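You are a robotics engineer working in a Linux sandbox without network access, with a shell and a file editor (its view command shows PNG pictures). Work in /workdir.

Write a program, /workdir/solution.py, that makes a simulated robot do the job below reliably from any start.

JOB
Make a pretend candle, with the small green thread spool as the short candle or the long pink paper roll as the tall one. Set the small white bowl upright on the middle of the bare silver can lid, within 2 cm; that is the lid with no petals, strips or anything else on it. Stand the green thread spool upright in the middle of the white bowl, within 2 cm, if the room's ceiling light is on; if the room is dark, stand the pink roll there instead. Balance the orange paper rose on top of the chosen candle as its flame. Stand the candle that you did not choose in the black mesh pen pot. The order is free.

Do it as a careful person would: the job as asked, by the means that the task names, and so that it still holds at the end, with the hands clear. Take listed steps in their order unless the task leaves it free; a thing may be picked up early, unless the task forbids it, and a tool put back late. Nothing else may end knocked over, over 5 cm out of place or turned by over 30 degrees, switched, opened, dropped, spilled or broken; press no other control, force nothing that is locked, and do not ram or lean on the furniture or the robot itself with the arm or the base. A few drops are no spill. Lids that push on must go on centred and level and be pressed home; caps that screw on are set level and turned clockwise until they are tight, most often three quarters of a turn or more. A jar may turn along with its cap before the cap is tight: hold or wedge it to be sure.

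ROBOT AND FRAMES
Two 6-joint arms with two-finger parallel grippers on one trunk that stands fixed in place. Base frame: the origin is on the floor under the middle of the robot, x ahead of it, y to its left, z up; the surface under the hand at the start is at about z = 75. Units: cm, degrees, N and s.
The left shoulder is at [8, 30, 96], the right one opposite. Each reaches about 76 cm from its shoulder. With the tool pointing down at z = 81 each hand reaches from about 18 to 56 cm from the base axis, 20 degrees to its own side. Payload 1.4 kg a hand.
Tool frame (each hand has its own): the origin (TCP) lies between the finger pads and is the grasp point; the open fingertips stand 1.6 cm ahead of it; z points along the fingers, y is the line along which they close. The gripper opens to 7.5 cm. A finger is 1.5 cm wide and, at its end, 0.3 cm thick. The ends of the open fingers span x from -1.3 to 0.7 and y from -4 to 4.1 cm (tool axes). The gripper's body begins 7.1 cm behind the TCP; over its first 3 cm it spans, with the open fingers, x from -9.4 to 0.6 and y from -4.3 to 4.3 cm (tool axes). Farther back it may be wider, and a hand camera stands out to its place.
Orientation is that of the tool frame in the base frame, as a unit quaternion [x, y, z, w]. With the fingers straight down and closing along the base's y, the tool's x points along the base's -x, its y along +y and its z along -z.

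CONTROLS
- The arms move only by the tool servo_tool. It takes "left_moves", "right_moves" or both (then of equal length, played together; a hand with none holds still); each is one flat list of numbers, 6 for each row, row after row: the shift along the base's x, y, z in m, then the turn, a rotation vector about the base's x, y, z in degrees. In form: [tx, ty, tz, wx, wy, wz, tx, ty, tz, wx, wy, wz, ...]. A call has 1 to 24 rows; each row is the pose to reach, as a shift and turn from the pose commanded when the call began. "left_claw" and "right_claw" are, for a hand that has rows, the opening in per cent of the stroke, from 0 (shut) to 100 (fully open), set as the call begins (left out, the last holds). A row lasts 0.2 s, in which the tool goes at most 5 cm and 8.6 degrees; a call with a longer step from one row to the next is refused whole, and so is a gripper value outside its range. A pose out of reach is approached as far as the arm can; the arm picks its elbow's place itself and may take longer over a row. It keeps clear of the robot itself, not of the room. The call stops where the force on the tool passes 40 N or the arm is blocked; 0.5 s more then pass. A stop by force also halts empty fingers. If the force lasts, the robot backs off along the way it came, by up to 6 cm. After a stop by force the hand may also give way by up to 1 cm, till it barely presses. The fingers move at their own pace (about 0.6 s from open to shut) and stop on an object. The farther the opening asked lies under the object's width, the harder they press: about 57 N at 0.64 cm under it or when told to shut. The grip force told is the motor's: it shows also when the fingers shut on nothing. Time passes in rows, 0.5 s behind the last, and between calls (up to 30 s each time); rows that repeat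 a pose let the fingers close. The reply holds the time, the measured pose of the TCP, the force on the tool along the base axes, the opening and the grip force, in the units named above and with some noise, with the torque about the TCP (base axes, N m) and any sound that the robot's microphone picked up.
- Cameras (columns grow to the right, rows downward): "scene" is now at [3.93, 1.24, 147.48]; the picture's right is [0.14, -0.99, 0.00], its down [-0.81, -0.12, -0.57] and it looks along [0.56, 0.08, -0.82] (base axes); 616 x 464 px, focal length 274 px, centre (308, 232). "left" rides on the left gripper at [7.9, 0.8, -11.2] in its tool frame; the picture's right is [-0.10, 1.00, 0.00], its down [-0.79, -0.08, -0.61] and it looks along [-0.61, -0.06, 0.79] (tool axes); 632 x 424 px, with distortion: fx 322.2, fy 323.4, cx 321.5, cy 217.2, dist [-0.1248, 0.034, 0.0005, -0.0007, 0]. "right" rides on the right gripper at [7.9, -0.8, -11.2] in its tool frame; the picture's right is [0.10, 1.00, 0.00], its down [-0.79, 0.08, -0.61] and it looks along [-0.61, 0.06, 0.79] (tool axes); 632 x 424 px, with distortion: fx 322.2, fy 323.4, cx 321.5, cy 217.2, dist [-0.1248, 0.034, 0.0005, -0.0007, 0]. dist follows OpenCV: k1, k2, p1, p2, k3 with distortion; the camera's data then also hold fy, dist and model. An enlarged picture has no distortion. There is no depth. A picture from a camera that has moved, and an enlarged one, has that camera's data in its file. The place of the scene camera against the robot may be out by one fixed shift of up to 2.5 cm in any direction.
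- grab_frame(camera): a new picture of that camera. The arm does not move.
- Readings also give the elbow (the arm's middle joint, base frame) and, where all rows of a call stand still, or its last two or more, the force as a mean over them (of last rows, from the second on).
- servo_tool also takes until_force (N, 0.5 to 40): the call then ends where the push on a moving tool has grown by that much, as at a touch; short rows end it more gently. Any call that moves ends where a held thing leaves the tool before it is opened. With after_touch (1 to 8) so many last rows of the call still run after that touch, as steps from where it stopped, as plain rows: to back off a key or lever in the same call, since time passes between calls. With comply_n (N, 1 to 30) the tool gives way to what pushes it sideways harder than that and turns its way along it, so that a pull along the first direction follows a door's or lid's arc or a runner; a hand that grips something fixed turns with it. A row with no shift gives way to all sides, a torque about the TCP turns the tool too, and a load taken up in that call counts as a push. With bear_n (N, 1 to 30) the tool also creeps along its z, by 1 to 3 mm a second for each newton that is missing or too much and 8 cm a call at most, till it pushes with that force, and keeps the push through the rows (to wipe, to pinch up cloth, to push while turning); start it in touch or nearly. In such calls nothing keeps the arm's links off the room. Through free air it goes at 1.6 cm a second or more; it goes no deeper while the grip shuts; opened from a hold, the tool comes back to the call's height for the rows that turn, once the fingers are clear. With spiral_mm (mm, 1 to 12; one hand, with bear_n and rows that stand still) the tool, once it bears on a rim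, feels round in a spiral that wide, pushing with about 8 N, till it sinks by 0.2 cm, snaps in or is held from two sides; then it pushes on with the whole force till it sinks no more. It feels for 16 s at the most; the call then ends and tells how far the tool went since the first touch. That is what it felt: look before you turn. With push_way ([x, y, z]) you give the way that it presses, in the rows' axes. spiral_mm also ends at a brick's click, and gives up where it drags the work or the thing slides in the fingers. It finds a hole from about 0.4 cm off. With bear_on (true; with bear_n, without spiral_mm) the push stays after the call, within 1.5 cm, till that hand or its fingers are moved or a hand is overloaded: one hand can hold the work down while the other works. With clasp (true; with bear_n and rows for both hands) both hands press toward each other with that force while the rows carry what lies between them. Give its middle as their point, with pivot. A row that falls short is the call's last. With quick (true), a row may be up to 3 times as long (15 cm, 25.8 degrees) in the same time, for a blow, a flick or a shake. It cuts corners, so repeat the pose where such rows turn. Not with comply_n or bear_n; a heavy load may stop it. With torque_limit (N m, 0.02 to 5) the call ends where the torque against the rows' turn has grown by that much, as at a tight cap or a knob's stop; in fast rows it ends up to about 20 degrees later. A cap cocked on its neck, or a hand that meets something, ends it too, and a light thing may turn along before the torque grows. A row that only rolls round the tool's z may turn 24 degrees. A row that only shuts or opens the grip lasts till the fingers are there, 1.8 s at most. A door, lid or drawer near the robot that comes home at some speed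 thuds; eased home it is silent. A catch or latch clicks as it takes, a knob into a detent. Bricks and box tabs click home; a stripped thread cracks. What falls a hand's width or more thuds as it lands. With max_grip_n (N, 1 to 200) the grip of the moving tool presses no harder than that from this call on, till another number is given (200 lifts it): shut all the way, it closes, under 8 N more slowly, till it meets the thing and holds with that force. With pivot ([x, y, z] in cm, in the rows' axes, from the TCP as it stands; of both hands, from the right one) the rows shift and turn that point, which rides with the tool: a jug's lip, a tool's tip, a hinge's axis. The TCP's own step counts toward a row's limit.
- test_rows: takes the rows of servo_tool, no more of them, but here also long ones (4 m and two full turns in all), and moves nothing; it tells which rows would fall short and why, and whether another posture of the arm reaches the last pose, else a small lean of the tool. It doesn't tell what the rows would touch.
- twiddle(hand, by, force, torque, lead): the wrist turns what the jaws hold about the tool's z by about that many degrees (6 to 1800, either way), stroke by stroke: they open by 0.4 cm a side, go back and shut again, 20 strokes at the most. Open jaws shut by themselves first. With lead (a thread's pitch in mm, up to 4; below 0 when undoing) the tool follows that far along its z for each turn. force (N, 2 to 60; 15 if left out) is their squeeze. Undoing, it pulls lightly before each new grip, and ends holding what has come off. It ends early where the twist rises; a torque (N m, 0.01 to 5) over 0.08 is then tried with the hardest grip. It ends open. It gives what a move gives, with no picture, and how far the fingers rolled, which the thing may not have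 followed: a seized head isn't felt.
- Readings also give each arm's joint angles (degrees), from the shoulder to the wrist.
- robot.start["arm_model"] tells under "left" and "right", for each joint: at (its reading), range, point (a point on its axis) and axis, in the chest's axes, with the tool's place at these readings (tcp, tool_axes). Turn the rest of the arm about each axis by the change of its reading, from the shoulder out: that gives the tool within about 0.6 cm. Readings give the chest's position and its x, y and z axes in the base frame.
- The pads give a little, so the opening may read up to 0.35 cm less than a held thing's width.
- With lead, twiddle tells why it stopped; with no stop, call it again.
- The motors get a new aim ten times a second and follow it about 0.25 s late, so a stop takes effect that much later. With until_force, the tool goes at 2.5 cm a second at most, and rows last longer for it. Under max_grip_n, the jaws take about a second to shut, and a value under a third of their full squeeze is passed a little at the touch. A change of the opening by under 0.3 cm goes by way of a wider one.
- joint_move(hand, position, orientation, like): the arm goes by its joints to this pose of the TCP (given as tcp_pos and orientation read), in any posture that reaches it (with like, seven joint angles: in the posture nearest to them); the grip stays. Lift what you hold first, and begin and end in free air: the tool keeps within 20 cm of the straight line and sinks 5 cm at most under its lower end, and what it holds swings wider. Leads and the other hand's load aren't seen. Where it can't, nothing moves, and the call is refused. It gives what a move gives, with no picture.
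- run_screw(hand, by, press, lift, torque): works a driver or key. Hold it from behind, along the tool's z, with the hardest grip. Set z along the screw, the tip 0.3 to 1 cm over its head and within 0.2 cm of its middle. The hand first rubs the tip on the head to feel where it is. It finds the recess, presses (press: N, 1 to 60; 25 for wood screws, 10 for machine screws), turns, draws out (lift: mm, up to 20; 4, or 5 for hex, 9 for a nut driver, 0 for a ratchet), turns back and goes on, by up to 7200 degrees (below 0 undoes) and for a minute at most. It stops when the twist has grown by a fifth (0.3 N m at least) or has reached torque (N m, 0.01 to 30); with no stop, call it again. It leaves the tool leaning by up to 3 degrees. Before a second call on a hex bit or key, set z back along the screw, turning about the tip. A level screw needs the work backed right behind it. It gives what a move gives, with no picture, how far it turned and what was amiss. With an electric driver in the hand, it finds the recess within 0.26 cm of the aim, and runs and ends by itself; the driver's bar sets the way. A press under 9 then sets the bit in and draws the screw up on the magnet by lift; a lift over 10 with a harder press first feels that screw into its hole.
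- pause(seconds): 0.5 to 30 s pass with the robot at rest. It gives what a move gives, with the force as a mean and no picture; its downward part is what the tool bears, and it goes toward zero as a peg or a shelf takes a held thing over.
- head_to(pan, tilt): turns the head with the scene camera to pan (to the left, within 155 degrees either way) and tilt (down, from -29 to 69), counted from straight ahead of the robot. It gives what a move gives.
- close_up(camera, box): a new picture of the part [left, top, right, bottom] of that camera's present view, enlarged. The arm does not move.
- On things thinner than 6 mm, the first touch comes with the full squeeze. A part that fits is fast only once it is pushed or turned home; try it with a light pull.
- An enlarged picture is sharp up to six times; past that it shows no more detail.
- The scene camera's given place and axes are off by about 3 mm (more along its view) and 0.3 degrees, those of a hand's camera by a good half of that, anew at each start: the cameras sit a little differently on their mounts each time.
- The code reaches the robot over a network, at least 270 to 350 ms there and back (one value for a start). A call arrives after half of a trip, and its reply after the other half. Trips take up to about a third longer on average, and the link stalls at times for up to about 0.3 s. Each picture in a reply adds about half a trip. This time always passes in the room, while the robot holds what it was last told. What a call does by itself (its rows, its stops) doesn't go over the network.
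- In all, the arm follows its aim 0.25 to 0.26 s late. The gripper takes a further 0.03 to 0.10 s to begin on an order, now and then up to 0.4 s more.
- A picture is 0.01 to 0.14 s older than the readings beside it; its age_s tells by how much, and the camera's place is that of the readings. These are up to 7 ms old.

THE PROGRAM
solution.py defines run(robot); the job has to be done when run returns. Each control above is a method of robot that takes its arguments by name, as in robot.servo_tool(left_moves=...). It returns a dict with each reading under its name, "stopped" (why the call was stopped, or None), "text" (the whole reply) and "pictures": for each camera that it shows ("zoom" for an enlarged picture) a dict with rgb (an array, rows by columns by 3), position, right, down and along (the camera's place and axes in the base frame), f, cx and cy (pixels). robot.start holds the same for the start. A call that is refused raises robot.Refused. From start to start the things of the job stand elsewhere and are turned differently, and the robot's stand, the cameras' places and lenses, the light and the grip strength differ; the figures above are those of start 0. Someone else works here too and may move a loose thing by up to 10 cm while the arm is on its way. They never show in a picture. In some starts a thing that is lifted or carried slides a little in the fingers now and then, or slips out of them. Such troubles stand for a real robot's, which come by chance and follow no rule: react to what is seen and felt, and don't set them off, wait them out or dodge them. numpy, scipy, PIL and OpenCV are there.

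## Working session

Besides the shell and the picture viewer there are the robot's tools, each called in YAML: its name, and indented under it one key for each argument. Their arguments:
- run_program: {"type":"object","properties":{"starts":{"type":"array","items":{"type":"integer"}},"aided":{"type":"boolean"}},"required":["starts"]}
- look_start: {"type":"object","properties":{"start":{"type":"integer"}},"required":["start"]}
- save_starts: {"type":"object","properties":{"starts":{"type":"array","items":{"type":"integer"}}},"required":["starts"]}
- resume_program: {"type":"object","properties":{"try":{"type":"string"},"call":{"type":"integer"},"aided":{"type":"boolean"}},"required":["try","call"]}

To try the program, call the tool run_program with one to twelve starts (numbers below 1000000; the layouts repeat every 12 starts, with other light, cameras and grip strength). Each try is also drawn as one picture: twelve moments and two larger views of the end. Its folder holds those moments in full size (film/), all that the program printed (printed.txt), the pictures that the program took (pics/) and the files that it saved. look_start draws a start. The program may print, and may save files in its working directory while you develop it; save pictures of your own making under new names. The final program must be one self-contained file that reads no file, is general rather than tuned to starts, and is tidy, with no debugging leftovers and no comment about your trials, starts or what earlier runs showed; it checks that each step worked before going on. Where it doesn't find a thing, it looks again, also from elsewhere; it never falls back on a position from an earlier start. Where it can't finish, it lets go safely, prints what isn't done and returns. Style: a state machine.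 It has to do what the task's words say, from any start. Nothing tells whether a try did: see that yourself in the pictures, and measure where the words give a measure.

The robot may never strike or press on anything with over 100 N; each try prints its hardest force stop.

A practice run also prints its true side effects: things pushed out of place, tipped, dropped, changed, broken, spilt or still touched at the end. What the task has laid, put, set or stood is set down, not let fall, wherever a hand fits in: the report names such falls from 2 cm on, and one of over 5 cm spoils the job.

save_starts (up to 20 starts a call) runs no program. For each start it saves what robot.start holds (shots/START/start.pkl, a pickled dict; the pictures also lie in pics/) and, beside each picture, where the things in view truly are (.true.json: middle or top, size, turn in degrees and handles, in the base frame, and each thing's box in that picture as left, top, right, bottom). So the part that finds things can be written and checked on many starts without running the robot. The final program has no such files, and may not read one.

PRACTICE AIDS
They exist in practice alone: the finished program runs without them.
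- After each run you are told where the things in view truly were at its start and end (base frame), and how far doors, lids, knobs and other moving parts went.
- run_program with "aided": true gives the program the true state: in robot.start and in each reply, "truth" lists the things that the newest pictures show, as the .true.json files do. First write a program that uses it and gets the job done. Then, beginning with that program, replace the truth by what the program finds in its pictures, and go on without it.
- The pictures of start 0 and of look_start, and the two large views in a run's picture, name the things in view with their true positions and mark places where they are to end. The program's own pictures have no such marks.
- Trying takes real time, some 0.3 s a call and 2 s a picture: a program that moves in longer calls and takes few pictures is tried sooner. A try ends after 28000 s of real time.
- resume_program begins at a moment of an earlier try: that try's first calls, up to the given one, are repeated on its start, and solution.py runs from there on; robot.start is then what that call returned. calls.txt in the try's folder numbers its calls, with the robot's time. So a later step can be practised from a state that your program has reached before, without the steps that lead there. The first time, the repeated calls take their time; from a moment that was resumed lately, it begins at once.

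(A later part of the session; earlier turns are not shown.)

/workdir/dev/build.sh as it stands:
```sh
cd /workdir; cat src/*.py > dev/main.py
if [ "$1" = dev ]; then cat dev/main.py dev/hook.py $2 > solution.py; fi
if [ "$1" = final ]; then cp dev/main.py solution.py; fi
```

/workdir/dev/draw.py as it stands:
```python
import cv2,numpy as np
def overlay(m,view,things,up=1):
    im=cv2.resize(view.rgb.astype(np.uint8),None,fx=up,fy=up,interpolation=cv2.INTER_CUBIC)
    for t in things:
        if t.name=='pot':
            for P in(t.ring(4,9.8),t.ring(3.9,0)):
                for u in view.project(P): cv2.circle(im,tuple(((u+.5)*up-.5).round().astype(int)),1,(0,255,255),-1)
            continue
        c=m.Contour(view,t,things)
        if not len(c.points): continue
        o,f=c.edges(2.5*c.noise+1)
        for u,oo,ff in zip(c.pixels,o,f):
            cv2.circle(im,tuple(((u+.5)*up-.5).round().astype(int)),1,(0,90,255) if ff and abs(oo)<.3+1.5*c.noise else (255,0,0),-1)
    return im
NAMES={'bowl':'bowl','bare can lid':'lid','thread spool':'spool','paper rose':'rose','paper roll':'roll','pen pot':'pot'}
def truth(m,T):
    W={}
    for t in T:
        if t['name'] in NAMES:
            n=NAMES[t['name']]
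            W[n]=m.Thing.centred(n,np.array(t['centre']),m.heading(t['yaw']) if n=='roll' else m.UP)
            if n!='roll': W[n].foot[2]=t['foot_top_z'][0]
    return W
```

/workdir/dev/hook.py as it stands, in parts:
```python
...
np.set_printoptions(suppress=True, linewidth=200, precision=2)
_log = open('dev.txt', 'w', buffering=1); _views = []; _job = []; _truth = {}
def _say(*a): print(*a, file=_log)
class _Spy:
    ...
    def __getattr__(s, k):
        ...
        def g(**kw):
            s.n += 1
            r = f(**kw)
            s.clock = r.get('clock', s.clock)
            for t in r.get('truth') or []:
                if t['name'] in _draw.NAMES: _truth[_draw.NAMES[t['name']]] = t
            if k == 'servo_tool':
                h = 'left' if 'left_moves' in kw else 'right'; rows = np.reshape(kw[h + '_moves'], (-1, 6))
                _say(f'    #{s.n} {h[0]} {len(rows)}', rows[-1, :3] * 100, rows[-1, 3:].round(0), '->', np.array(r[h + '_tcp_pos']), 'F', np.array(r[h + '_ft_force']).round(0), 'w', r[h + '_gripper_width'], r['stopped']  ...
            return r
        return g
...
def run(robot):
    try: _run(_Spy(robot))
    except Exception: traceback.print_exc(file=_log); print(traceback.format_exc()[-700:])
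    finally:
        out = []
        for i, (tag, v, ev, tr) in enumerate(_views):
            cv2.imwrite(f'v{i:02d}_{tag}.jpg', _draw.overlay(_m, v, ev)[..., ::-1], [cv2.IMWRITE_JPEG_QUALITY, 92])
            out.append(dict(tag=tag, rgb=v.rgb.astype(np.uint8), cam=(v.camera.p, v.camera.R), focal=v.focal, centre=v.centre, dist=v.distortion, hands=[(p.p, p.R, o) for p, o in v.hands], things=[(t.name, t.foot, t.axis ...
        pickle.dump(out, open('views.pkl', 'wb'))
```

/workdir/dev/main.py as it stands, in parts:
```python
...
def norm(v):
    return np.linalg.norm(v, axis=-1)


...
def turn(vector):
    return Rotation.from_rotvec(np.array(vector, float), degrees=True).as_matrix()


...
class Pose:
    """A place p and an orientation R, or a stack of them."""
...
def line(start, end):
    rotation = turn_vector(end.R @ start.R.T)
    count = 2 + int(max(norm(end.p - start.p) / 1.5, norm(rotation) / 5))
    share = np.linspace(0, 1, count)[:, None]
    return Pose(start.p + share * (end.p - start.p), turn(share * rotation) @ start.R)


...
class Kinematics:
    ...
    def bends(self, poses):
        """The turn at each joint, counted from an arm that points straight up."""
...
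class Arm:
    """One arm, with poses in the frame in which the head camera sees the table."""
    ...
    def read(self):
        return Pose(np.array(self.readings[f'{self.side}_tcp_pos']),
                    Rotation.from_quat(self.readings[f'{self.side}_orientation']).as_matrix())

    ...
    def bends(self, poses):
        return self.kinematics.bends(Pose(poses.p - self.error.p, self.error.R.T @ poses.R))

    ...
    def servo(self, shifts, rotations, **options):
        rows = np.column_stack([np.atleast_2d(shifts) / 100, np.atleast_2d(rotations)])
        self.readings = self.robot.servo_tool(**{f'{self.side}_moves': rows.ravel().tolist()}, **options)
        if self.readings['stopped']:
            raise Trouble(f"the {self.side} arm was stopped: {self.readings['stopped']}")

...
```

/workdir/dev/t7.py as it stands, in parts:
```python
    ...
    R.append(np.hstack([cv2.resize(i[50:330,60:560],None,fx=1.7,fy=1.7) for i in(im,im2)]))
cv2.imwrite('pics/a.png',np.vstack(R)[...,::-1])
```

```bash
cd /workdir; python3 - <<'E'
s=open('dev/hook.py').read()
s=s.replace("""rows = np.reshape(kw[h + '_moves'], (-1, 6))
""","""rows = np.reshape(kw[h + '_moves'], (-1, 6))
                _servo.append((h, rows, {k: v for k, v in r.items() if k not in ('pictures', 'truth', 'text')}))
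""")
s=s.replace("_views = []; _job","_servo = []; _views = []; _job")
s=s.replace("        pickle.dump(out, open('views.pkl', 'wb'))","        pickle.dump(out, open('views.pkl', 'wb')); pickle.dump(({k: v for k, v in robot.start.items() if k != 'pictures'}, _servo), open('servo.pkl', 'wb'))")
open('dev/hook.py','w').write(s)
E
sh dev/build.sh dev; grep -v '^    #' runs/010_start0/dev.txt | sed -n '48,140p' | cut -c1-250
```

```text
DECIDE #75 t=108.2
  plan spool bowl right 12.7 [37.8 10.2 78.1] [ 0.32  0.38 -0.87]
APPROACH #75 t=108.2
  look 24 err [ 0.7   1.03 -0.26] [-0.2  0.  -0.5] {'lid': 0.97, 'spool': 1.0, 'roll': 1.0, 'rose': 1.0, 'bowl': 0.97} 
  confirm True spool[0.28 1.3  0.05]t0/0 
  look 25 err [ 0.63  1.12 -0.24] [-0.3  0.  -0.5] {'lid': 0.87, 'spool': 0.97, 'roll': 1.0, 'rose': 1.0, 'bowl': 1.0} 
  confirm True spool[0.26 1.31 0.05]t0/0 
GRASP #83 t=135.6
  look 26 err [ 0.49  1.25 -0.37] [-0.6  0.  -0.8] {'lid': 0.84, 'roll': 1.0, 'rose': 1.0, 'bowl': 1.0, 'spool': 1.0} ('hold', array([0.79, 0.13, 0.8 ]), array([-0.48, -0.01, -0.88]), 'spool[ 0.24  1.36 -0.03]t1/0')
CARRY #89 t=143.8
AIM #92 t=149.8
  look 27 err [ 0.51  1.44 -0.31] [-0.9  0.1 -1.1] {'rose': 1.0, 'bowl': 0.97, 'spool': 1.0} ('hold', array([0.91, 0.15, 0.43]), array([-0.45, -0.01, -0.89]), 'spool[0.06 1.31 0.1 ]t2/1')
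  confirm True bowl[0.3  1.34 0.  ]t0/0 
  look 28 err [ 0.56  1.4  -0.28] [-0.8  0.3 -0.7] {'lid': 1.0, 'rose': 1.0, 'bowl': 1.0, 'spool': 1.0} ('hold', array([0.87, 0.11, 0.67]), array([-0.47, -0.01, -0.88]), 'spool[ 0.18  1.28 -0.01]t2/3')
  confirm True bowl[0.3  1.34 0.  ]t0/0 
SET_DOWN #98 t=157.0
  look 29 err [ 0.52  1.09 -0.25] [ 0.  -0.7 -0.9] {'lid': 0.88, 'roll': 1.0, 'rose': 1.0, 'bowl': 1.0, 'spool': 1.0} ('hold', array([0.78, 0.12, 0.75]), array([-0.47, -0.01, -0.88]), 'spool[ 0.18  1.25 -0.01]t2/1')
  touch 0.03171751728349648 xy [0.01 0.05]
RELEASE #106 t=165.8
SURVEY #109 t=171.9
  update 30 lost [] missing [] pot[-0.05  1.65  0.  ]t0/0 lid[ 0.27  1.42 -0.  ]t0/0 roll[0.2  1.37 0.  ]t90/0 rose[0.26 1.28 0.  ]t0/0 bowl[0.2  1.36 0.  ]t0/0 spool[ 0.62  1.43 -0.7 ]t0/0
DECIDE #116 t=182.0
  plan rose spool right 24.9 [55.86 -1.72 77.14] [ 0.47 -0.17 -0.87]
APPROACH #116 t=182.0
  look 33 err [ 0.36  0.85 -0.47] [ 0.2 -3.2 -2.1] {'roll': 1.0, 'rose': 1.0, 'bowl': 0.96, 'spool': 0.9} 
  confirm True rose[0.16 1.33 0.  ]t0/0 
  look 34 err [ 0.43  0.99 -0.37] [ 0.4 -2.8 -1.1] {'roll': 1.0, 'rose': 1.0, 'bowl': 0.92, 'spool': 0.78} 
  confirm True rose[0.16 1.33 0.  ]t0/0 
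GRASP #123 t=209.3
  look 35 err [ 0.27  0.99 -0.27] [-0.8 -3.1 -2.3] {'roll': 1.0, 'bowl': 1.0, 'spool': 0.83, 'rose': 1.0} ('hold', array([0.44, 0.02, 0.56]), array([-0.5 , -0.01, -0.86]), 'rose[-0.03  1.29 -0.08]t1/0')
CARRY #128 t=216.3
AIM #132 t=224.7
  look 36 err [ 0.45  0.76 -0.37] [ 1.4 -0.2 -6.4] {'bowl': 0.82, 'spool': 0.97, 'rose': 1.0} ('hold', array([0.44, 0.13, 0.59]), array([-0.51, -0.01, -0.86]), 'rose[ 0.19  0.81 -0.09]t4/3')
  confirm True spool[ 0.6  1.5 -0.7]t0/0 
  look 37 err [ 0.5   0.67 -0.4 ] [ 1.3 -0.5 -6.9] {'lid': 1.0, 'bowl': 0.9, 'spool': 1.0, 'rose': 1.0} ('hold', array([0.34, 0.16, 0.58]), array([-0.51, -0.01, -0.86]), 'rose[ 0.2   0.93 -0.13]t1/1')
  confirm True spool[ 0.6   1.54 -0.7 ]t0/0 
SET_DOWN #136 t=231.3
  touch 1.6147078623639146 xy [0.11 0.19]
  TROUBLE set_down the rose did not come to rest where expected
RECOVER #138 t=233.4
  look 38 err [ 0.56  0.83 -0.41] [ 0.7 -0.7 -8. ] {'bowl': 0.95, 'spool': 0.97, 'rose': 1.0} ('hold', array([0.38, 0.11, 0.63]), array([-0.51, -0.01, -0.86]), 'rose[ 0.27  1.06 -0.16]t1/3')
  update 39 lost ['pot'] missing [] pot[-0.05  1.65  0.  ]t0/0 lid[ 0.28  1.41 -0.  ]t0/0 roll[0.14 1.3  0.  ]t90/0 bowl[0.1  1.41 0.  ]t0/0 spool[ 0.61  1.59 -0.7 ]t0/0
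CARRY #143 t=235.8
AIM #144 t=247.2
  look 42 err [ 0.43  1.21 -0.38] [ 0.1 -0.6 -8.7] {'bowl': 1.0, 'spool': 0.97, 'rose': 1.0} ('hold', array([0.35, 0.12, 0.65]), array([-0.52, -0.01, -0.86]), 'rose[ 0.31  1.29 -0.18]t1/2')
  confirm True spool[ 0.59  1.65 -0.7 ]t0/0 
  look 43 err [ 0.29  1.3  -0.41] [-0.  -1.4 -9.3] {'lid': 1.0, 'bowl': 1.0, 'spool': 0.97, 'rose': 1.0} ('hold', array([0.35, 0.09, 0.66]), array([-0.52, -0.01, -0.85]), 'rose[ 0.23  1.36 -0.24]t1/3')
  confirm True spool[ 0.62  1.69 -0.7 ]t0/0 
SET_DOWN #150 t=254.1
  touch 0.5326164594098373 xy [0.15 0.14]
RELEASE #154 t=258.2
SURVEY #157 t=263.4
  update 44 lost [] missing [] pot[-0.05  1.65  0.  ]t0/0 lid[ 0.27  1.42 -0.  ]t0/0 roll[0.2  1.38 0.  ]t90/0 bowl[0.21 1.36 0.  ]t0/0 spool[ 0.74  1.48 -0.7 ]t0/0 rose[ 0.91  1.4  -0.65]t0/0
DECIDE #165 t=274.5
  plan roll pot right 8.5 [ 36.96 -10.03  77.04] [ 0.39  0.32 -0.87]
APPROACH #165 t=274.5
  look 47 err [ 0.86  1.8  -0.99] [ 1.4 -0.6 -1.1] {'lid': 1.0, 'roll': 0.89, 'bowl': 1.0, 'spool': 0.75, 'rose': 0.78} 
  confirm True roll[ 0.25  1.36 -0.  ]t90/0 
  look 48 err [ 1.03  1.63 -0.85] [ 1.5 -0.6 -1.1] {'lid': 1.0, 'roll': 1.0, 'bowl': 1.0, 'rose': 0.55} 
  confirm True roll[ 0.26  1.36 -0.  ]t90/0 
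GRASP #172 t=298.7
  look 49 err [ 1.04  1.52 -0.97] [ 0.5 -0.4 -1.3] {'rose': 1.0, 'roll': 0.82} ('hold', array([-4.83, -0.01,  3.98]), array([ 0.87,  0.01, -0.49]), 'roll[ 0.34  1.26 -0.43]t90/0')
CARRY #178 t=306.4
AIM #183 t=321.0
  confirm True pot[-0.05  1.65  0.  ]t0/0 roll[ 0.16  1.37 -0.2 ]t1/88
  confirm True pot[-0.05  1.65  0.  ]t0/0 roll[ 0.19  1.43 -0.25]t0/90
SET_DOWN #189 t=328.8
  touch -0.645099710860805 xy [-0.01  0.01]
RELEASE #203 t=345.1
SURVEY #206 t=350.1
  update 52 lost [] missing [] pot[-0.05  1.65  0.  ]t0/0 lid[ 0.27  1.42 -0.  ]t0/0 bowl[0.21 1.36 0.  ]t0/0 spool[ 0.65  1.41 -0.7 ]t0/0 rose[ 0.91  1.4  -0.65]t0/0 roll[-0.2   1.75  0.3 ]t1/90
DECIDE #213 t=358.3
```

run_program:
  starts: [1,2,3,4]
  aided: true

```text
start 1: the program crashed; ended at 329 s after 181 calls; force stops 0; side effects: none; picture: runs/011_start1/film.png
truly, at the start (base frame, cm): bowl middle [48.0, 34.3, 76.9], turned 71.0 degrees; bare can lid middle [50.0, 6.0, 75.1], turned 91.0 degrees; thread spool middle [45.7, 24.2, 77.1], turned -104.0 degrees; bead bowl top [48.0, 34.3, 75.7], turned 71.0 degrees; paper rose middle [50.7, -13.0, 76.2], turned 54.0 degrees; paper roll middle [34.5, -5.4, 76.1], turned 102.0 degrees; pen pot middle [45.5, -30.2, 79.9], turned -42.0 degrees; water bowl middle [39.0, 56.0, 77.8], turned -90.0 degrees; paper sheet middle [67.0, -27.0, 75.1]; glue gun middle [72.1, 40.4, 83.8], turned 10.0 degrees; battery pack middle [70.0, 40.0, 76.1], turned 10.0 degrees; sponge middle [57.5, 60.0, 76.6]; paper scrap middle [72.4, 15.0, 79.0]; paper sheet middle [68.3, -9.9, 75.0]; wiping cloth middle [74.9, 20.3, 75.1]; can lid with two petals middle [76.0, -16.9, 79.1], turned -90.0 degrees
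truly, at the end (base frame, cm): bowl middle [49.5, 6.1, 77.0], turned -9.0 degrees; bare can lid middle [50.0, 6.0, 75.1], turned 91.0 degrees; thread spool middle [50.1, 5.9, 78.0], turned -114.0 degrees; bead bowl top [49.5, 6.1, 75.9], turned -9.0 degrees; paper rose middle [50.6, 6.5, 81.3], turned 49.0 degrees; paper roll middle [46.0, -30.3, 85.6], turned 34.0 degrees; pen pot middle [45.5, -30.2, 79.9], turned -42.0 degrees; water bowl middle [39.0, 56.0, 77.8], turned -90.0 degrees; hot glue stick middle [63.1, 38.8, 88.4], slid to 0.0 (shut 0.0, open 4.4); sponge middle [57.5, 60.0, 76.6]
truly, parts that move: hot glue stick slides from 0 (shut) to 44 (open) mm: 0 at the start, 0 to 0 on the way, 0 at the end; glue gun switch slides from 0 (shut) to 12 (open) mm: 0 at the start, 0 to 0 on the way, 0 at the end
The room is lit, so the spool is the candle.
Moving the bowl to the lid with the left hand.
Moving the spool to the bowl with the left hand.
Moving the rose to the spool with the right hand.
Trouble while in SET_DOWN: the rose did not come to rest where expected
Moving the roll to the pot with the right hand.
The candle is made and the spare one stands in the pen pot.
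Traceback (most recent call last):
  File "solution.py", line 1449, in run
    cv2.imwrite(f'v{i:02d}_{tag}.jpg', _draw.overlay(_m, v, ev)[..., ::-1], [cv2.IMWRITE_JPEG_QUALITY, 92])
                                       ~~~~~~~~~~~~~^^^^^^^^^^^
  File "/workdir/dev/draw.py", line 7, in overlay
    for u in view.project(P): cv2.circle(im,tuple(((u+.5)*up-.5).round().astype(int)),1,(0,255,255),-1)
                              ~~~~~~~~~~^^^^^^^^^^^^^^^^^^^^^^^^^^^^^^^^^^^^^^^^^^^^^^^^^^^^^^^^^^^^^^^
cv2.error: OpenCV(4.12.0) :-1: error: (-5:Bad argument) in function 'circle'
> Overload resolution failed:
>  - Can't parse 'center'. Sequence item with index 0 has a wrong type
>  - Can't parse 'center'. Sequence item with index 0 has a wrong type

start 2: the program ran to its end; ended at 341 s after 194 calls; force stops 0; side effects: none; picture: runs/011_start2/film.png
truly, at the start (base frame, cm): bowl middle [54.5, 8.5, 76.9], turned 9.0 degrees; bare can lid middle [49.1, -4.3, 75.1], turned 26.0 degrees; thread spool middle [44.6, 15.0, 77.1], turned -62.0 degrees; bead bowl top [54.5, 8.5, 75.7], turned 9.0 degrees; paper rose middle [48.5, -19.8, 76.2], turned -83.0 degrees; paper roll middle [32.2, -6.0, 76.1], turned 80.0 degrees; pen pot middle [45.2, -37.1, 79.9], turned 23.0 degrees; water bowl middle [44.0, 51.0, 77.8], turned -90.0 degrees; paper sheet middle [72.0, -32.0, 75.1]; glue gun middle [77.1, 35.4, 83.8], turned 10.0 degrees; sponge middle [62.5, 55.0, 76.6]; battery pack middle [75.0, 35.0, 76.1], turned 10.0 degrees; paper sheet middle [73.3, -14.9, 75.0]; can lid with two petals middle [81.0, -21.9, 79.1], turned -90.0 degrees; paper scrap middle [77.4, 10.0, 79.0]; ruler middle [83.5, -30.4, 79.1], turned -121.0 degrees
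truly, at the end (base frame, cm): bowl middle [49.6, -4.4, 77.0], turned 9.0 degrees; bare can lid middle [49.1, -4.3, 75.1], turned 26.0 degrees; thread spool middle [50.0, -4.7, 78.0], turned -62.0 degrees; bead bowl top [49.6, -4.4, 75.9], turned 9.0 degrees; paper rose middle [50.6, -4.8, 81.3], turned -115.0 degrees; paper roll middle [45.2, -36.2, 85.6], turned 58.0 degrees; pen pot middle [45.2, -37.1, 79.9], turned 23.0 degrees; water bowl middle [44.0, 51.0, 77.8], turned -90.0 degrees
truly, parts that move: hot glue stick slides from 0 (shut) to 44 (open) mm: 0 at the start, 0 to 0 on the way, 0 at the end; glue gun switch slides from 0 (shut) to 12 (open) mm: 0 at the start, 0 to 0 on the way, 0 at the end
The room is lit, so the spool is the candle.
Moving the bowl to the lid with the left hand.
Moving the spool to the bowl with the left hand.
Moving the rose to the spool with the right hand.
Trouble while in SET_DOWN: the rose did not come to rest where expected
Moving the roll to the pot with the right hand.
The candle is made and the spare one stands in the pen pot.

start 3: the program ran to its end; ended at 335 s after 187 calls; force stops 0; side effects: none; picture: runs/011_start3/film.png
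truly, at the start (base frame, cm): bowl middle [43.0, 25.5, 76.9], turned -94.0 degrees; bare can lid middle [43.6, 12.1, 75.1], turned -13.0 degrees; thread spool middle [33.9, 25.5, 77.1], turned 137.0 degrees; bead bowl top [43.0, 25.5, 75.7], turned -94.0 degrees; paper rose middle [47.1, -10.2, 76.2], turned 17.0 degrees; paper roll middle [35.0, -6.0, 76.1], turned -90.0 degrees; pen pot middle [50.7, -22.6, 79.9], turned 107.0 degrees; water bowl middle [39.0, 56.0, 77.8], turned -90.0 degrees; paper sheet middle [67.0, -27.0, 75.1]; glue gun middle [72.1, 40.4, 83.8], turned 10.0 degrees; battery pack middle [70.0, 40.0, 76.1], turned 10.0 degrees; sponge middle [57.5, 60.0, 76.6]; paper scrap middle [72.4, 15.0, 79.0]; paper sheet middle [68.3, -9.9, 75.0]; wiping cloth middle [74.9, 20.3, 75.1]; paper scrap middle [74.2, 12.5, 79.0]
truly, at the end (base frame, cm): bowl middle [43.9, 12.1, 77.0], turned -106.0 degrees; bare can lid middle [43.6, 12.1, 75.1], turned -13.0 degrees; thread spool middle [44.4, 11.9, 78.0], turned 178.0 degrees; bead bowl top [43.9, 12.1, 75.9], turned -106.0 degrees; paper rose middle [44.4, 11.8, 81.3], turned 68.0 degrees; paper roll middle [50.7, -22.6, 85.6], turned 168.0 degrees; pen pot middle [50.7, -22.6, 79.9], turned 107.0 degrees; water bowl middle [39.0, 56.0, 77.8], turned -90.0 degrees; hot glue stick middle [63.1, 38.8, 88.4], slid to 0.0 (shut 0.0, open 4.4); sponge middle [57.5, 60.0, 76.6]
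truly, parts that move: hot glue stick slides from 0 (shut) to 44 (open) mm: 0 at the start, 0 to 0 on the way, 0 at the end; glue nozzle turns from 0 (shut) to 180 (open) degrees: 180 at the start, 180 to 180 on the way, 180 at the end
The room is lit, so the spool is the candle.
Moving the bowl to the lid with the left hand.
Moving the spool to the bowl with the left hand.
Moving the rose to the spool with the left hand.
Moving the roll to the pot with the left hand.
Trouble while in SET_DOWN: the roll did not come to rest where expected
The candle is made and the spare one stands in the pen pot.

start 4: the program ran to its end; ended at 315 s after 178 calls; force stops 0; side effects: none; picture: runs/011_start4/film.png
truly, at the start (base frame, cm): bowl middle [44.4, 28.9, 76.9], turned 146.0 degrees; bare can lid middle [47.4, 14.2, 75.1], turned 102.0 degrees; thread spool middle [28.4, 11.4, 77.1], turned 156.0 degrees; bead bowl top [44.4, 28.9, 75.7], turned 146.0 degrees; paper rose middle [48.1, -3.8, 76.2], turned -116.0 degrees; paper roll middle [32.8, -5.7, 76.1], turned 33.0 degrees; pen pot middle [43.1, -23.0, 79.9], turned 17.0 degrees; water bowl middle [39.0, 56.0, 77.8], turned -90.0 degrees; glue gun switch middle [67.0, 39.5, 90.7], slid to 0.0 (shut 0.0, open 1.2); paper sheet middle [67.0, -27.0, 75.1]; glue gun middle [72.1, 40.4, 83.8], turned 10.0 degrees; battery pack middle [70.0, 40.0, 76.1], turned 10.0 degrees; sponge middle [57.5, 60.0, 76.6]; paper scrap middle [72.4, 15.0, 79.0]; paper sheet middle [68.3, -9.9, 75.0]; wiping cloth middle [74.9, 20.3, 75.1]
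truly, at the end (base frame, cm): bowl middle [47.5, 14.1, 77.0], turned 121.0 degrees; bare can lid middle [47.4, 14.2, 75.1], turned 102.0 degrees; thread spool middle [48.0, 13.9, 78.0], turned -154.0 degrees; bead bowl top [47.5, 14.1, 75.9], turned 121.0 degrees; paper rose middle [48.3, 14.0, 81.3], turned -85.0 degrees; paper roll middle [41.2, -21.4, 84.9], turned 119.0 degrees; pen pot middle [42.9, -23.1, 79.9], turned 13.0 degrees; water bowl middle [39.0, 56.0, 77.8], turned -90.0 degrees; hot glue stick middle [63.1, 38.8, 88.4], slid to 0.0 (shut 0.0, open 4.4); sponge middle [57.5, 60.0, 76.6]
truly, parts that move: glue gun switch slides from 0 (shut) to 12 (open) mm: 0 at the start, 0 to 0 on the way, 0 at the end; hot glue stick slides from 0 (shut) to 44 (open) mm: 0 at the start, 0 to 0 on the way, 0 at the end; glue gun trigger slides from 0 (shut) to 10 (open) mm: -0 at the start, -0 to -0 on the way, -0 at the end
The room is lit, so the spool is the candle.
Moving the bowl to the lid with the left hand.
Moving the spool to the bowl with the left hand.
Moving the rose to the spool with the left hand.
Moving the roll to the pot with the left hand.
The candle is made and the spare one stands in the pen pot.
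```

```bash
cd /workdir; sed -i 's/for u in view.project(P): cv2.circle/for u in np.clip(view.project(P),-9999,9999): cv2.circle/' dev/draw.py; cat > dev/t9.py <<'E'
import sys,pickle,time; sys.path.insert(0,'/workdir/dev')
import main as m, numpy as np
from scipy.spatial.transform import Rotation as Rot
import matplotlib; matplotlib.use('Agg'); import matplotlib.pyplot as plt
np.set_printoptions(suppress=True,linewidth=200,precision=2)
fig,ax=plt.subplots(6,2,figsize=(18,14))
for col,(s,side) in enumerate(((3,'left'),(2,'right'))):
    start,S=pickle.load(open(f'runs/011_start{s}/servo.pkl','rb'))
    class Rb: pass
    Rb.start=start; a=m.Arm(Rb,side); cmd=a.read; k=a.kinematics; E=[];D=[]; prev=k.bends(a.read[None])[0]
    for h,rows,r in S:
        if h!=side: continue
        cmd=m.Pose(cmd.p+rows[-1,:3]*100,m.turn(rows[-1,3:])@cmd.R); a.readings=r
        q=k.bends(a.read[None])[0]; E.append(k.bends(cmd[None])[0]-q); D.append(q-prev); prev=q
    E=np.array(E);D=np.array(D)
    for j in range(6):
        ax[j,col].plot(E[:,j],'k-',lw=.5); ax[j,col].scatter(range(len(E)),E[:,j],c=np.where(D[:,j]>0.08,'r',np.where(D[:,j]<-0.08,'b','g')),s=14); ax[j,col].grid()
plt.tight_layout(); plt.savefig('pics/a.png',dpi=80)
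E
python3 dev/t9.py
```

```text
Traceback (most recent call last):
  File "/workdir/dev/t9.py", line 4, in <module>
    import matplotlib; matplotlib.use('Agg'); import matplotlib.pyplot as plt
    ^^^^^^^^^^^^^^^^^
ModuleNotFoundError: No module named 'matplotlib'
```

View /workdir/pics/a.png

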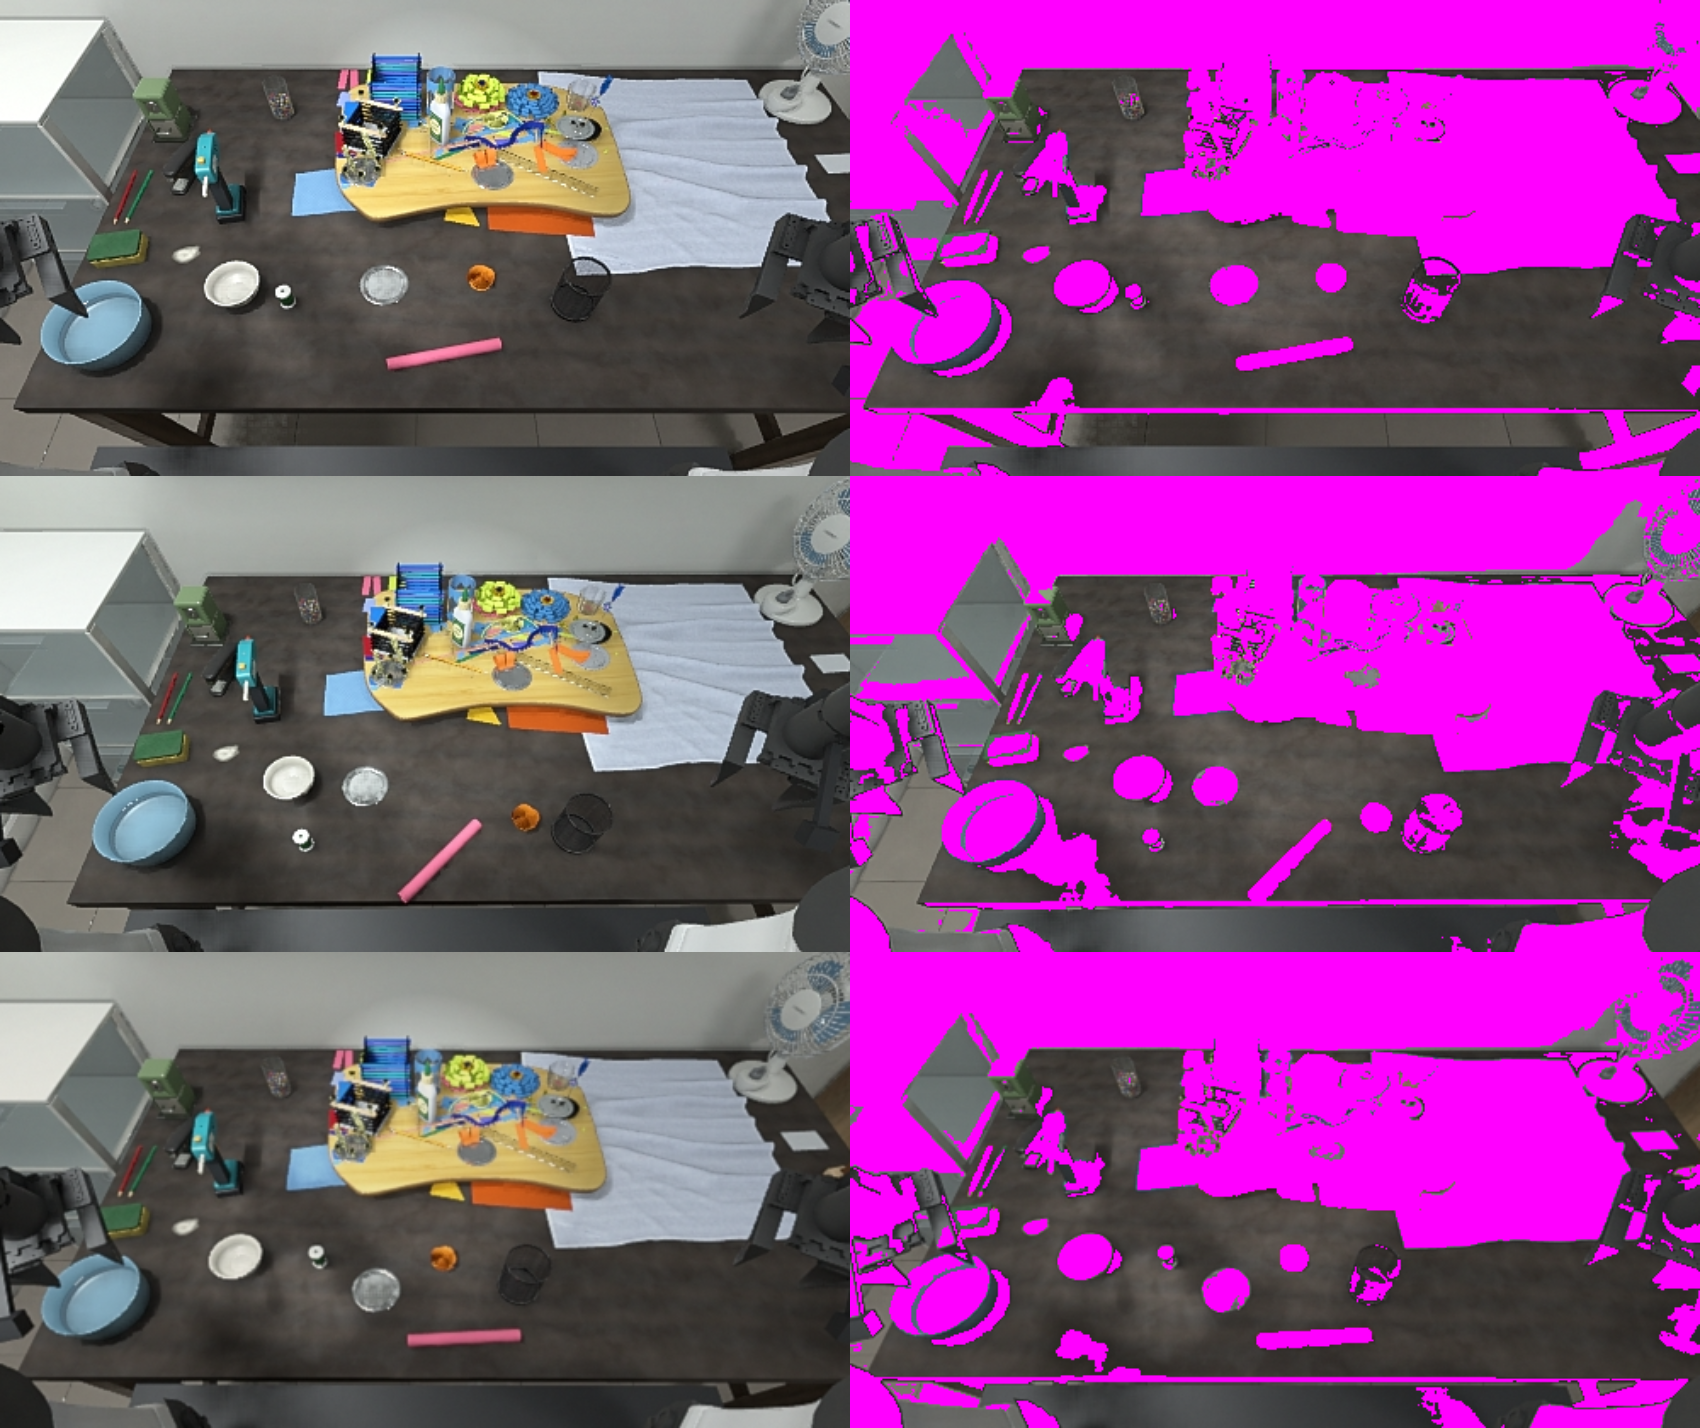

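```bash
cd /workdir; cat > dev/t9.py <<'E'
import sys,pickle,time; sys.path.insert(0,'/workdir/dev')
import main as m, numpy as np, cv2
np.set_printoptions(suppress=True,linewidth=200,precision=2)
def load(d,side):
    start,S=pickle.load(open(d+'/servo.pkl','rb'))
    class Rb: pass
    Rb.start=start; a=m.Arm(Rb,side); cmd=a.read; k=a.kinematics; E=[];D=[];Q=[];N=[]; prev=k.bends(a.read[None])[0]
    for h,rows,r in S:
        if h!=side: continue
        cmd=m.Pose(cmd.p+rows[-1,:3]*100,m.turn(rows[-1,3:])@cmd.R); a.readings=r
        q=k.bends(a.read[None])[0]; E.append(k.bends(cmd[None])[0]-q); D.append(q-prev); prev=q; Q.append(q); N.append(len(rows))
    return np.array(E),np.array(D),np.array(Q),np.array(N)
if __name__=='__main__':
  im=np.full((6*170,1300,3),255,np.uint8)
  E,D,Q,N=load('runs/011_start3','left')
  for j in range(6):
    y0=170*j+85
    for g in(-2,-1,0,1,2): cv2.line(im,(0,y0-g*40),(1300,y0-g*40),(200,200,200) if g else (0,0,0))
    P=np.c_[10+np.arange(len(E))*1280/len(E),y0-E[:,j]*40].astype(int)
    cv2.polylines(im,[P],False,(120,120,120))
    for p,d in zip(P,D[:,j]): cv2.circle(im,tuple(p),3,(0,0,255) if d>.08 else (255,0,0) if d<-.08 else (0,180,0),-1)
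  cv2.imwrite('pics/a.png',im)
E
python3 dev/t9.py
```

```text
(no output)
```

View /workdir/pics/a.png

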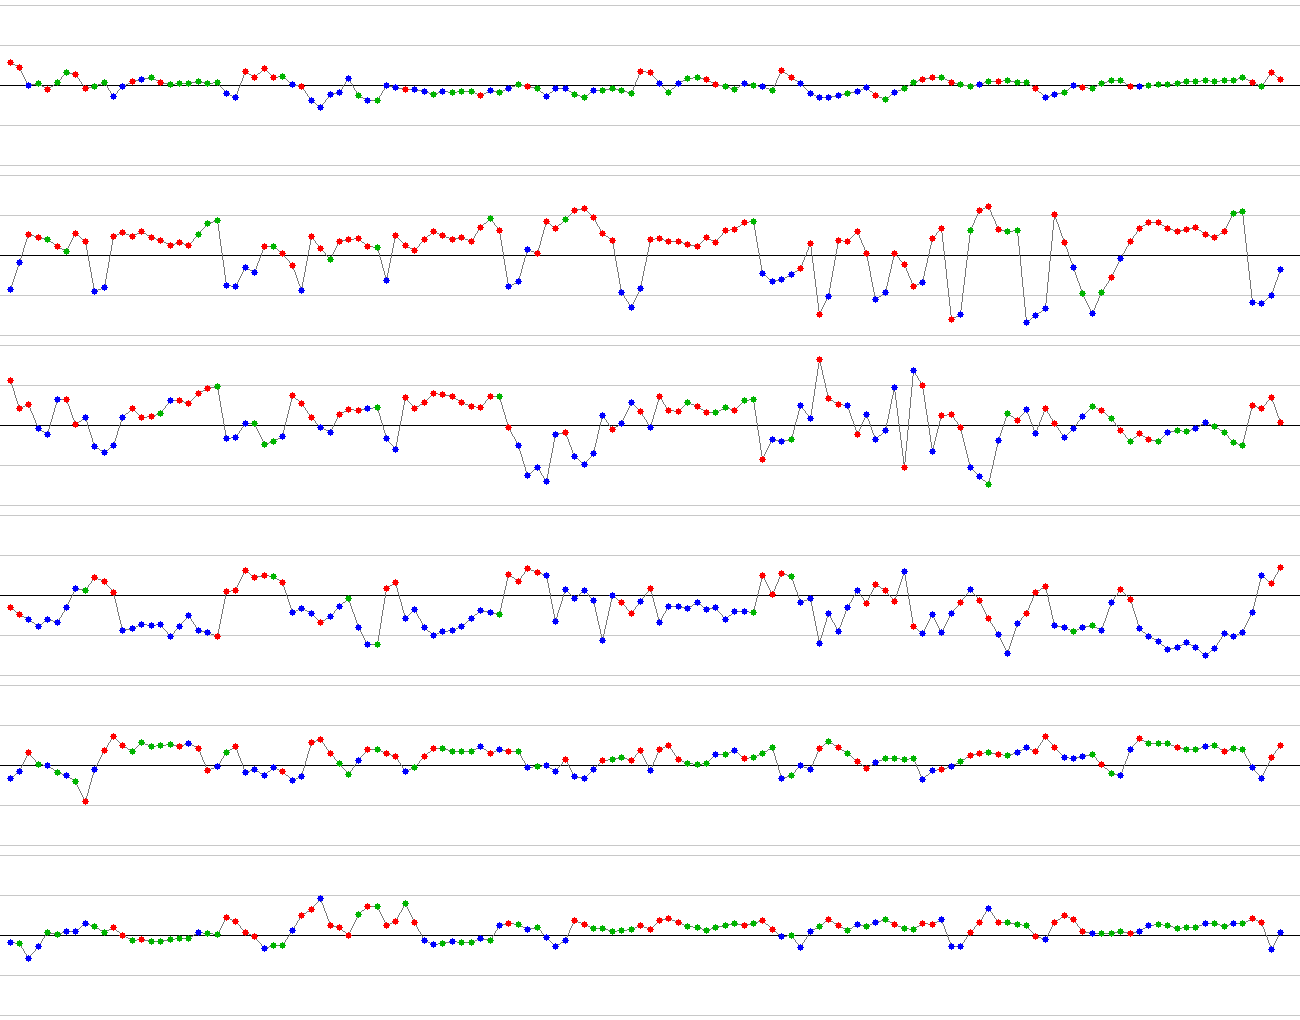

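```bash
cd /workdir; python3 - <<'E'
import pickle,numpy as np
np.set_printoptions(suppress=True,linewidth=200,precision=2)
V=pickle.load(open('runs/011_start3/views.pkl','rb'))
out=[]
for v in V:
    if v['tag']=='look':
        p,R,o=min(v['hands'],key=lambda h:np.linalg.norm(h[0]-v['cam'][0]))
        out.append(R.T@(v['cam'][0]-p))
out=np.array(out); print(np.linalg.norm(out-np.median(out,0),axis=1))
E
grep -n 'roll pot' runs/011_start4/dev.txt; tail -42 runs/011_start4/dev.txt | cut -c1-200
```

```text
[0.02 0.06 0.05 0.01 0.05 0.01 0.05 0.04 0.08 0.05 0.04 0.04 0.03 0.04 0.04 0.04 0.04 0.03 0.05 0.06]
158:  plan roll pot left 3.3 [38.64 -0.48 76.9 ] [ 0.  0. -1.]
  look 31 err [ 1.48  3.08 -1.43] [ 4.2  1.2 -3. ] {'roll': 1.0} ('hold', array([ 5.71, -0.21,  1.02]), array([ 1.  ,  0.01, -0.  ]), 'roll[ 1.03  1.81 -0.25]t89/0')
CARRY #140 t=253.9
    #141 l 24 [  6.28 -17.95  22.64] [-40. -73. -72.] -> [ 43.82 -21.85 103.41] F [ 5. -4. -0.] w 2.02  
    #142 l 7 [-0.97 -1.41  7.33] [ -9. -22.  -7.] -> [ 43.   -23.36 111.05] F [ 4. -3. -2.] w 2.02  
    #143 l 3 [-0.7   0.36  0.57] [-6. -6.  8.] -> [ 42.03 -23.21 111.88] F [ 8. -8.  0.] w 2.02  
    #144 l 4 [ 0.27  0.21 -6.26] [0. 1. 1.] -> [ 41.94 -22.75 107.4 ] F [ 0. -0.  1.] w 2.02  
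    #145 l 2 [ 0.36 -0.25 -1.78] [1. 2. 0.] -> [ 42.27 -22.98 105.29] F [-2.  4.  0.] w 2.02  
AIM #145 t=266.9
  confirm True pot[0.65 2.   0.  ]t0/0 roll[ 0.01  2.53 -0.51]t3/96
    #147 l 2 [-0.5   1.88 -0.81] [-0. -3. -0.] -> [ 42.03 -21.43 102.68] F [ 5. -6. -1.] w 2.02  
    #148 l 2 [-0.26  0.33  1.8 ] [-2. -2. -0.] -> [ 41.78 -20.97 104.92] F [ 2. -2. -2.] w 2.02  
    #149 l 1 [-0.01 -0.13 -0.44] [0. 0. 0.] -> [ 41.73 -21.06 104.96] F [-0.  2.  0.] w 2.02  
    #150 l 1 [ 0.04 -0.04 -0.48] [1. 0. 0.] -> [ 41.74 -21.01 104.8 ] F [-0.  0.  1.] w 2.02  
    #151 l 1 [ 0.03 -0.09 -0.32] [0. 0. 0.] -> [ 41.73 -21.01 104.67] F [-2.  2. -0.] w 2.02  
  confirm True pot[0.65 2.   0.  ]t0/0 roll[ 0.15  2.32 -0.65]t1/96
    #153 l 1 [-0.04 -0.   -1.1 ] [ 1.  1. -0.] -> [ 41.69 -21.04 104.49] F [-1.  1.  2.] w 2.02  
    #154 l 1 [-0.    0.03 -0.92] [1. 1. 0.] -> [ 41.77 -21.07 103.51] F [ 2. -2. -1.] w 2.02  
SET_DOWN #154 t=279.4
    #155 l 8 [-0.08  0.06 -8.24] [-0.  0. -0.] -> [ 41.64 -21.02  95.05] F [ 1. -1.  2.] w 2.02  
    #156 l 1 [ 0.03  0.01 -0.3 ] [0. 0. 0.] -> [ 41.63 -21.05  94.72] F [ 3. -3.  1.] w 2.02  
    #157 l 1 [ 0.03  0.02 -0.3 ] [0. 0. 0.] -> [ 41.73 -21.01  94.48] F [-2.  0.  3.] w 2.02  
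    #158 l 1 [-0.03 -0.   -0.3 ] [0. 0. 0.] -> [ 41.71 -21.03  94.1 ] F [-0. -1.  2.] w 2.02  
    #159 l 1 [-0.01  0.01 -0.3 ] [0. 0. 0.] -> [ 41.71 -21.03  93.78] F [-0.  0.  2.] w 2.02  
    #160 l 1 [-0.01  0.01 -0.3 ] [0. 0. 0.] -> [ 41.69 -21.07  93.5 ] F [-1. -1.  2.] w 2.02  
    #161 l 1 [-0.    0.04 -0.3 ] [0. 0. 0.] -> [ 41.69 -21.04  93.21] F [0. 0. 2.] w 2.02  
    #162 l 1 [-0.    0.02 -0.3 ] [0. 0. 0.] -> [ 41.71 -21.03  92.82] F [-0. -1.  2.] w 2.02  
    #163 l 1 [-0.01  0.01 -0.3 ] [0. 0. 0.] -> [ 41.69 -21.01  92.59] F [ 0. -0.  1.] w 2.02  
    #164 l 1 [-0.  -0.  -0.3] [0. 0. 0.] -> [ 41.69 -21.01  92.29] F [-0. -0.  2.] w 2.02  
    #165 l 1 [-0.  -0.  -0.3] [0. 0. 0.] -> [ 41.69 -21.02  92.1 ] F [-1.  0.  3.] w 2.02  
    #166 l 1 [-0.    0.01 -0.3 ] [0. 0. 0.] -> [ 41.72 -21.01  92.06] F [-1. -0.  3.] w 2.02  
    #167 l 1 [-0.02 -0.   -0.3 ] [0. 0. 0.] -> [ 41.7  -21.04  92.03] F [-0.  0.  3.] w 2.02  
  touch -0.9421299846252538 xy [ 0.01 -0.03]
RELEASE #167 t=294.0
    #168 l 1 [0. 0. 0.] [0. 0. 0.] -> [ 41.69 -21.02  92.04] F [ 1. -0.  3.] w 4.42  
    #169 l 9 [-0.97  4.13  4.25] [ 0.  0. -0.] -> [ 40.72 -16.89  94.71] F [ 3. -4. -4.] w 4.42  
    #170 l 3 [-0.   -0.    1.58] [-1. -0. -0.] -> [ 40.62 -16.79  95.98] F [ 1. -2. -2.] w 4.42  
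SURVEY #170 t=299.3
    #171 l 24 [13.47 39.38 -0.24] [26. 30. 52.] -> [54.11 22.49 95.96] F [ 2. -1. -2.] w 4.42  
    #172 l 21 [-27.09  21.41   5.26] [ 3. 38. 44.] -> [ 27.22  43.92 101.51] F [ 0.  1. -2.] w 4.42  
    #173 l 3 [-0.22  0.08 -0.51] [-9.  2.  3.] -> [ 26.75  44.1  101.27] F [-1. -1.  0.] w 4.42  
  update 34 lost [] missing [] pot[0.6 2.1 0. ]t0/0 lid[ 0.8   1.84 -0.  ]t0/0 bowl[0.8  1.84 0.  ]t0/0 spool[0.92 1.84 0.  ]t0/0 rose[0.85 1.76 0.05]t0/0 roll[ 0.75  1.84 -0.11]t28/117
DECIDE #178 t=312.7
```

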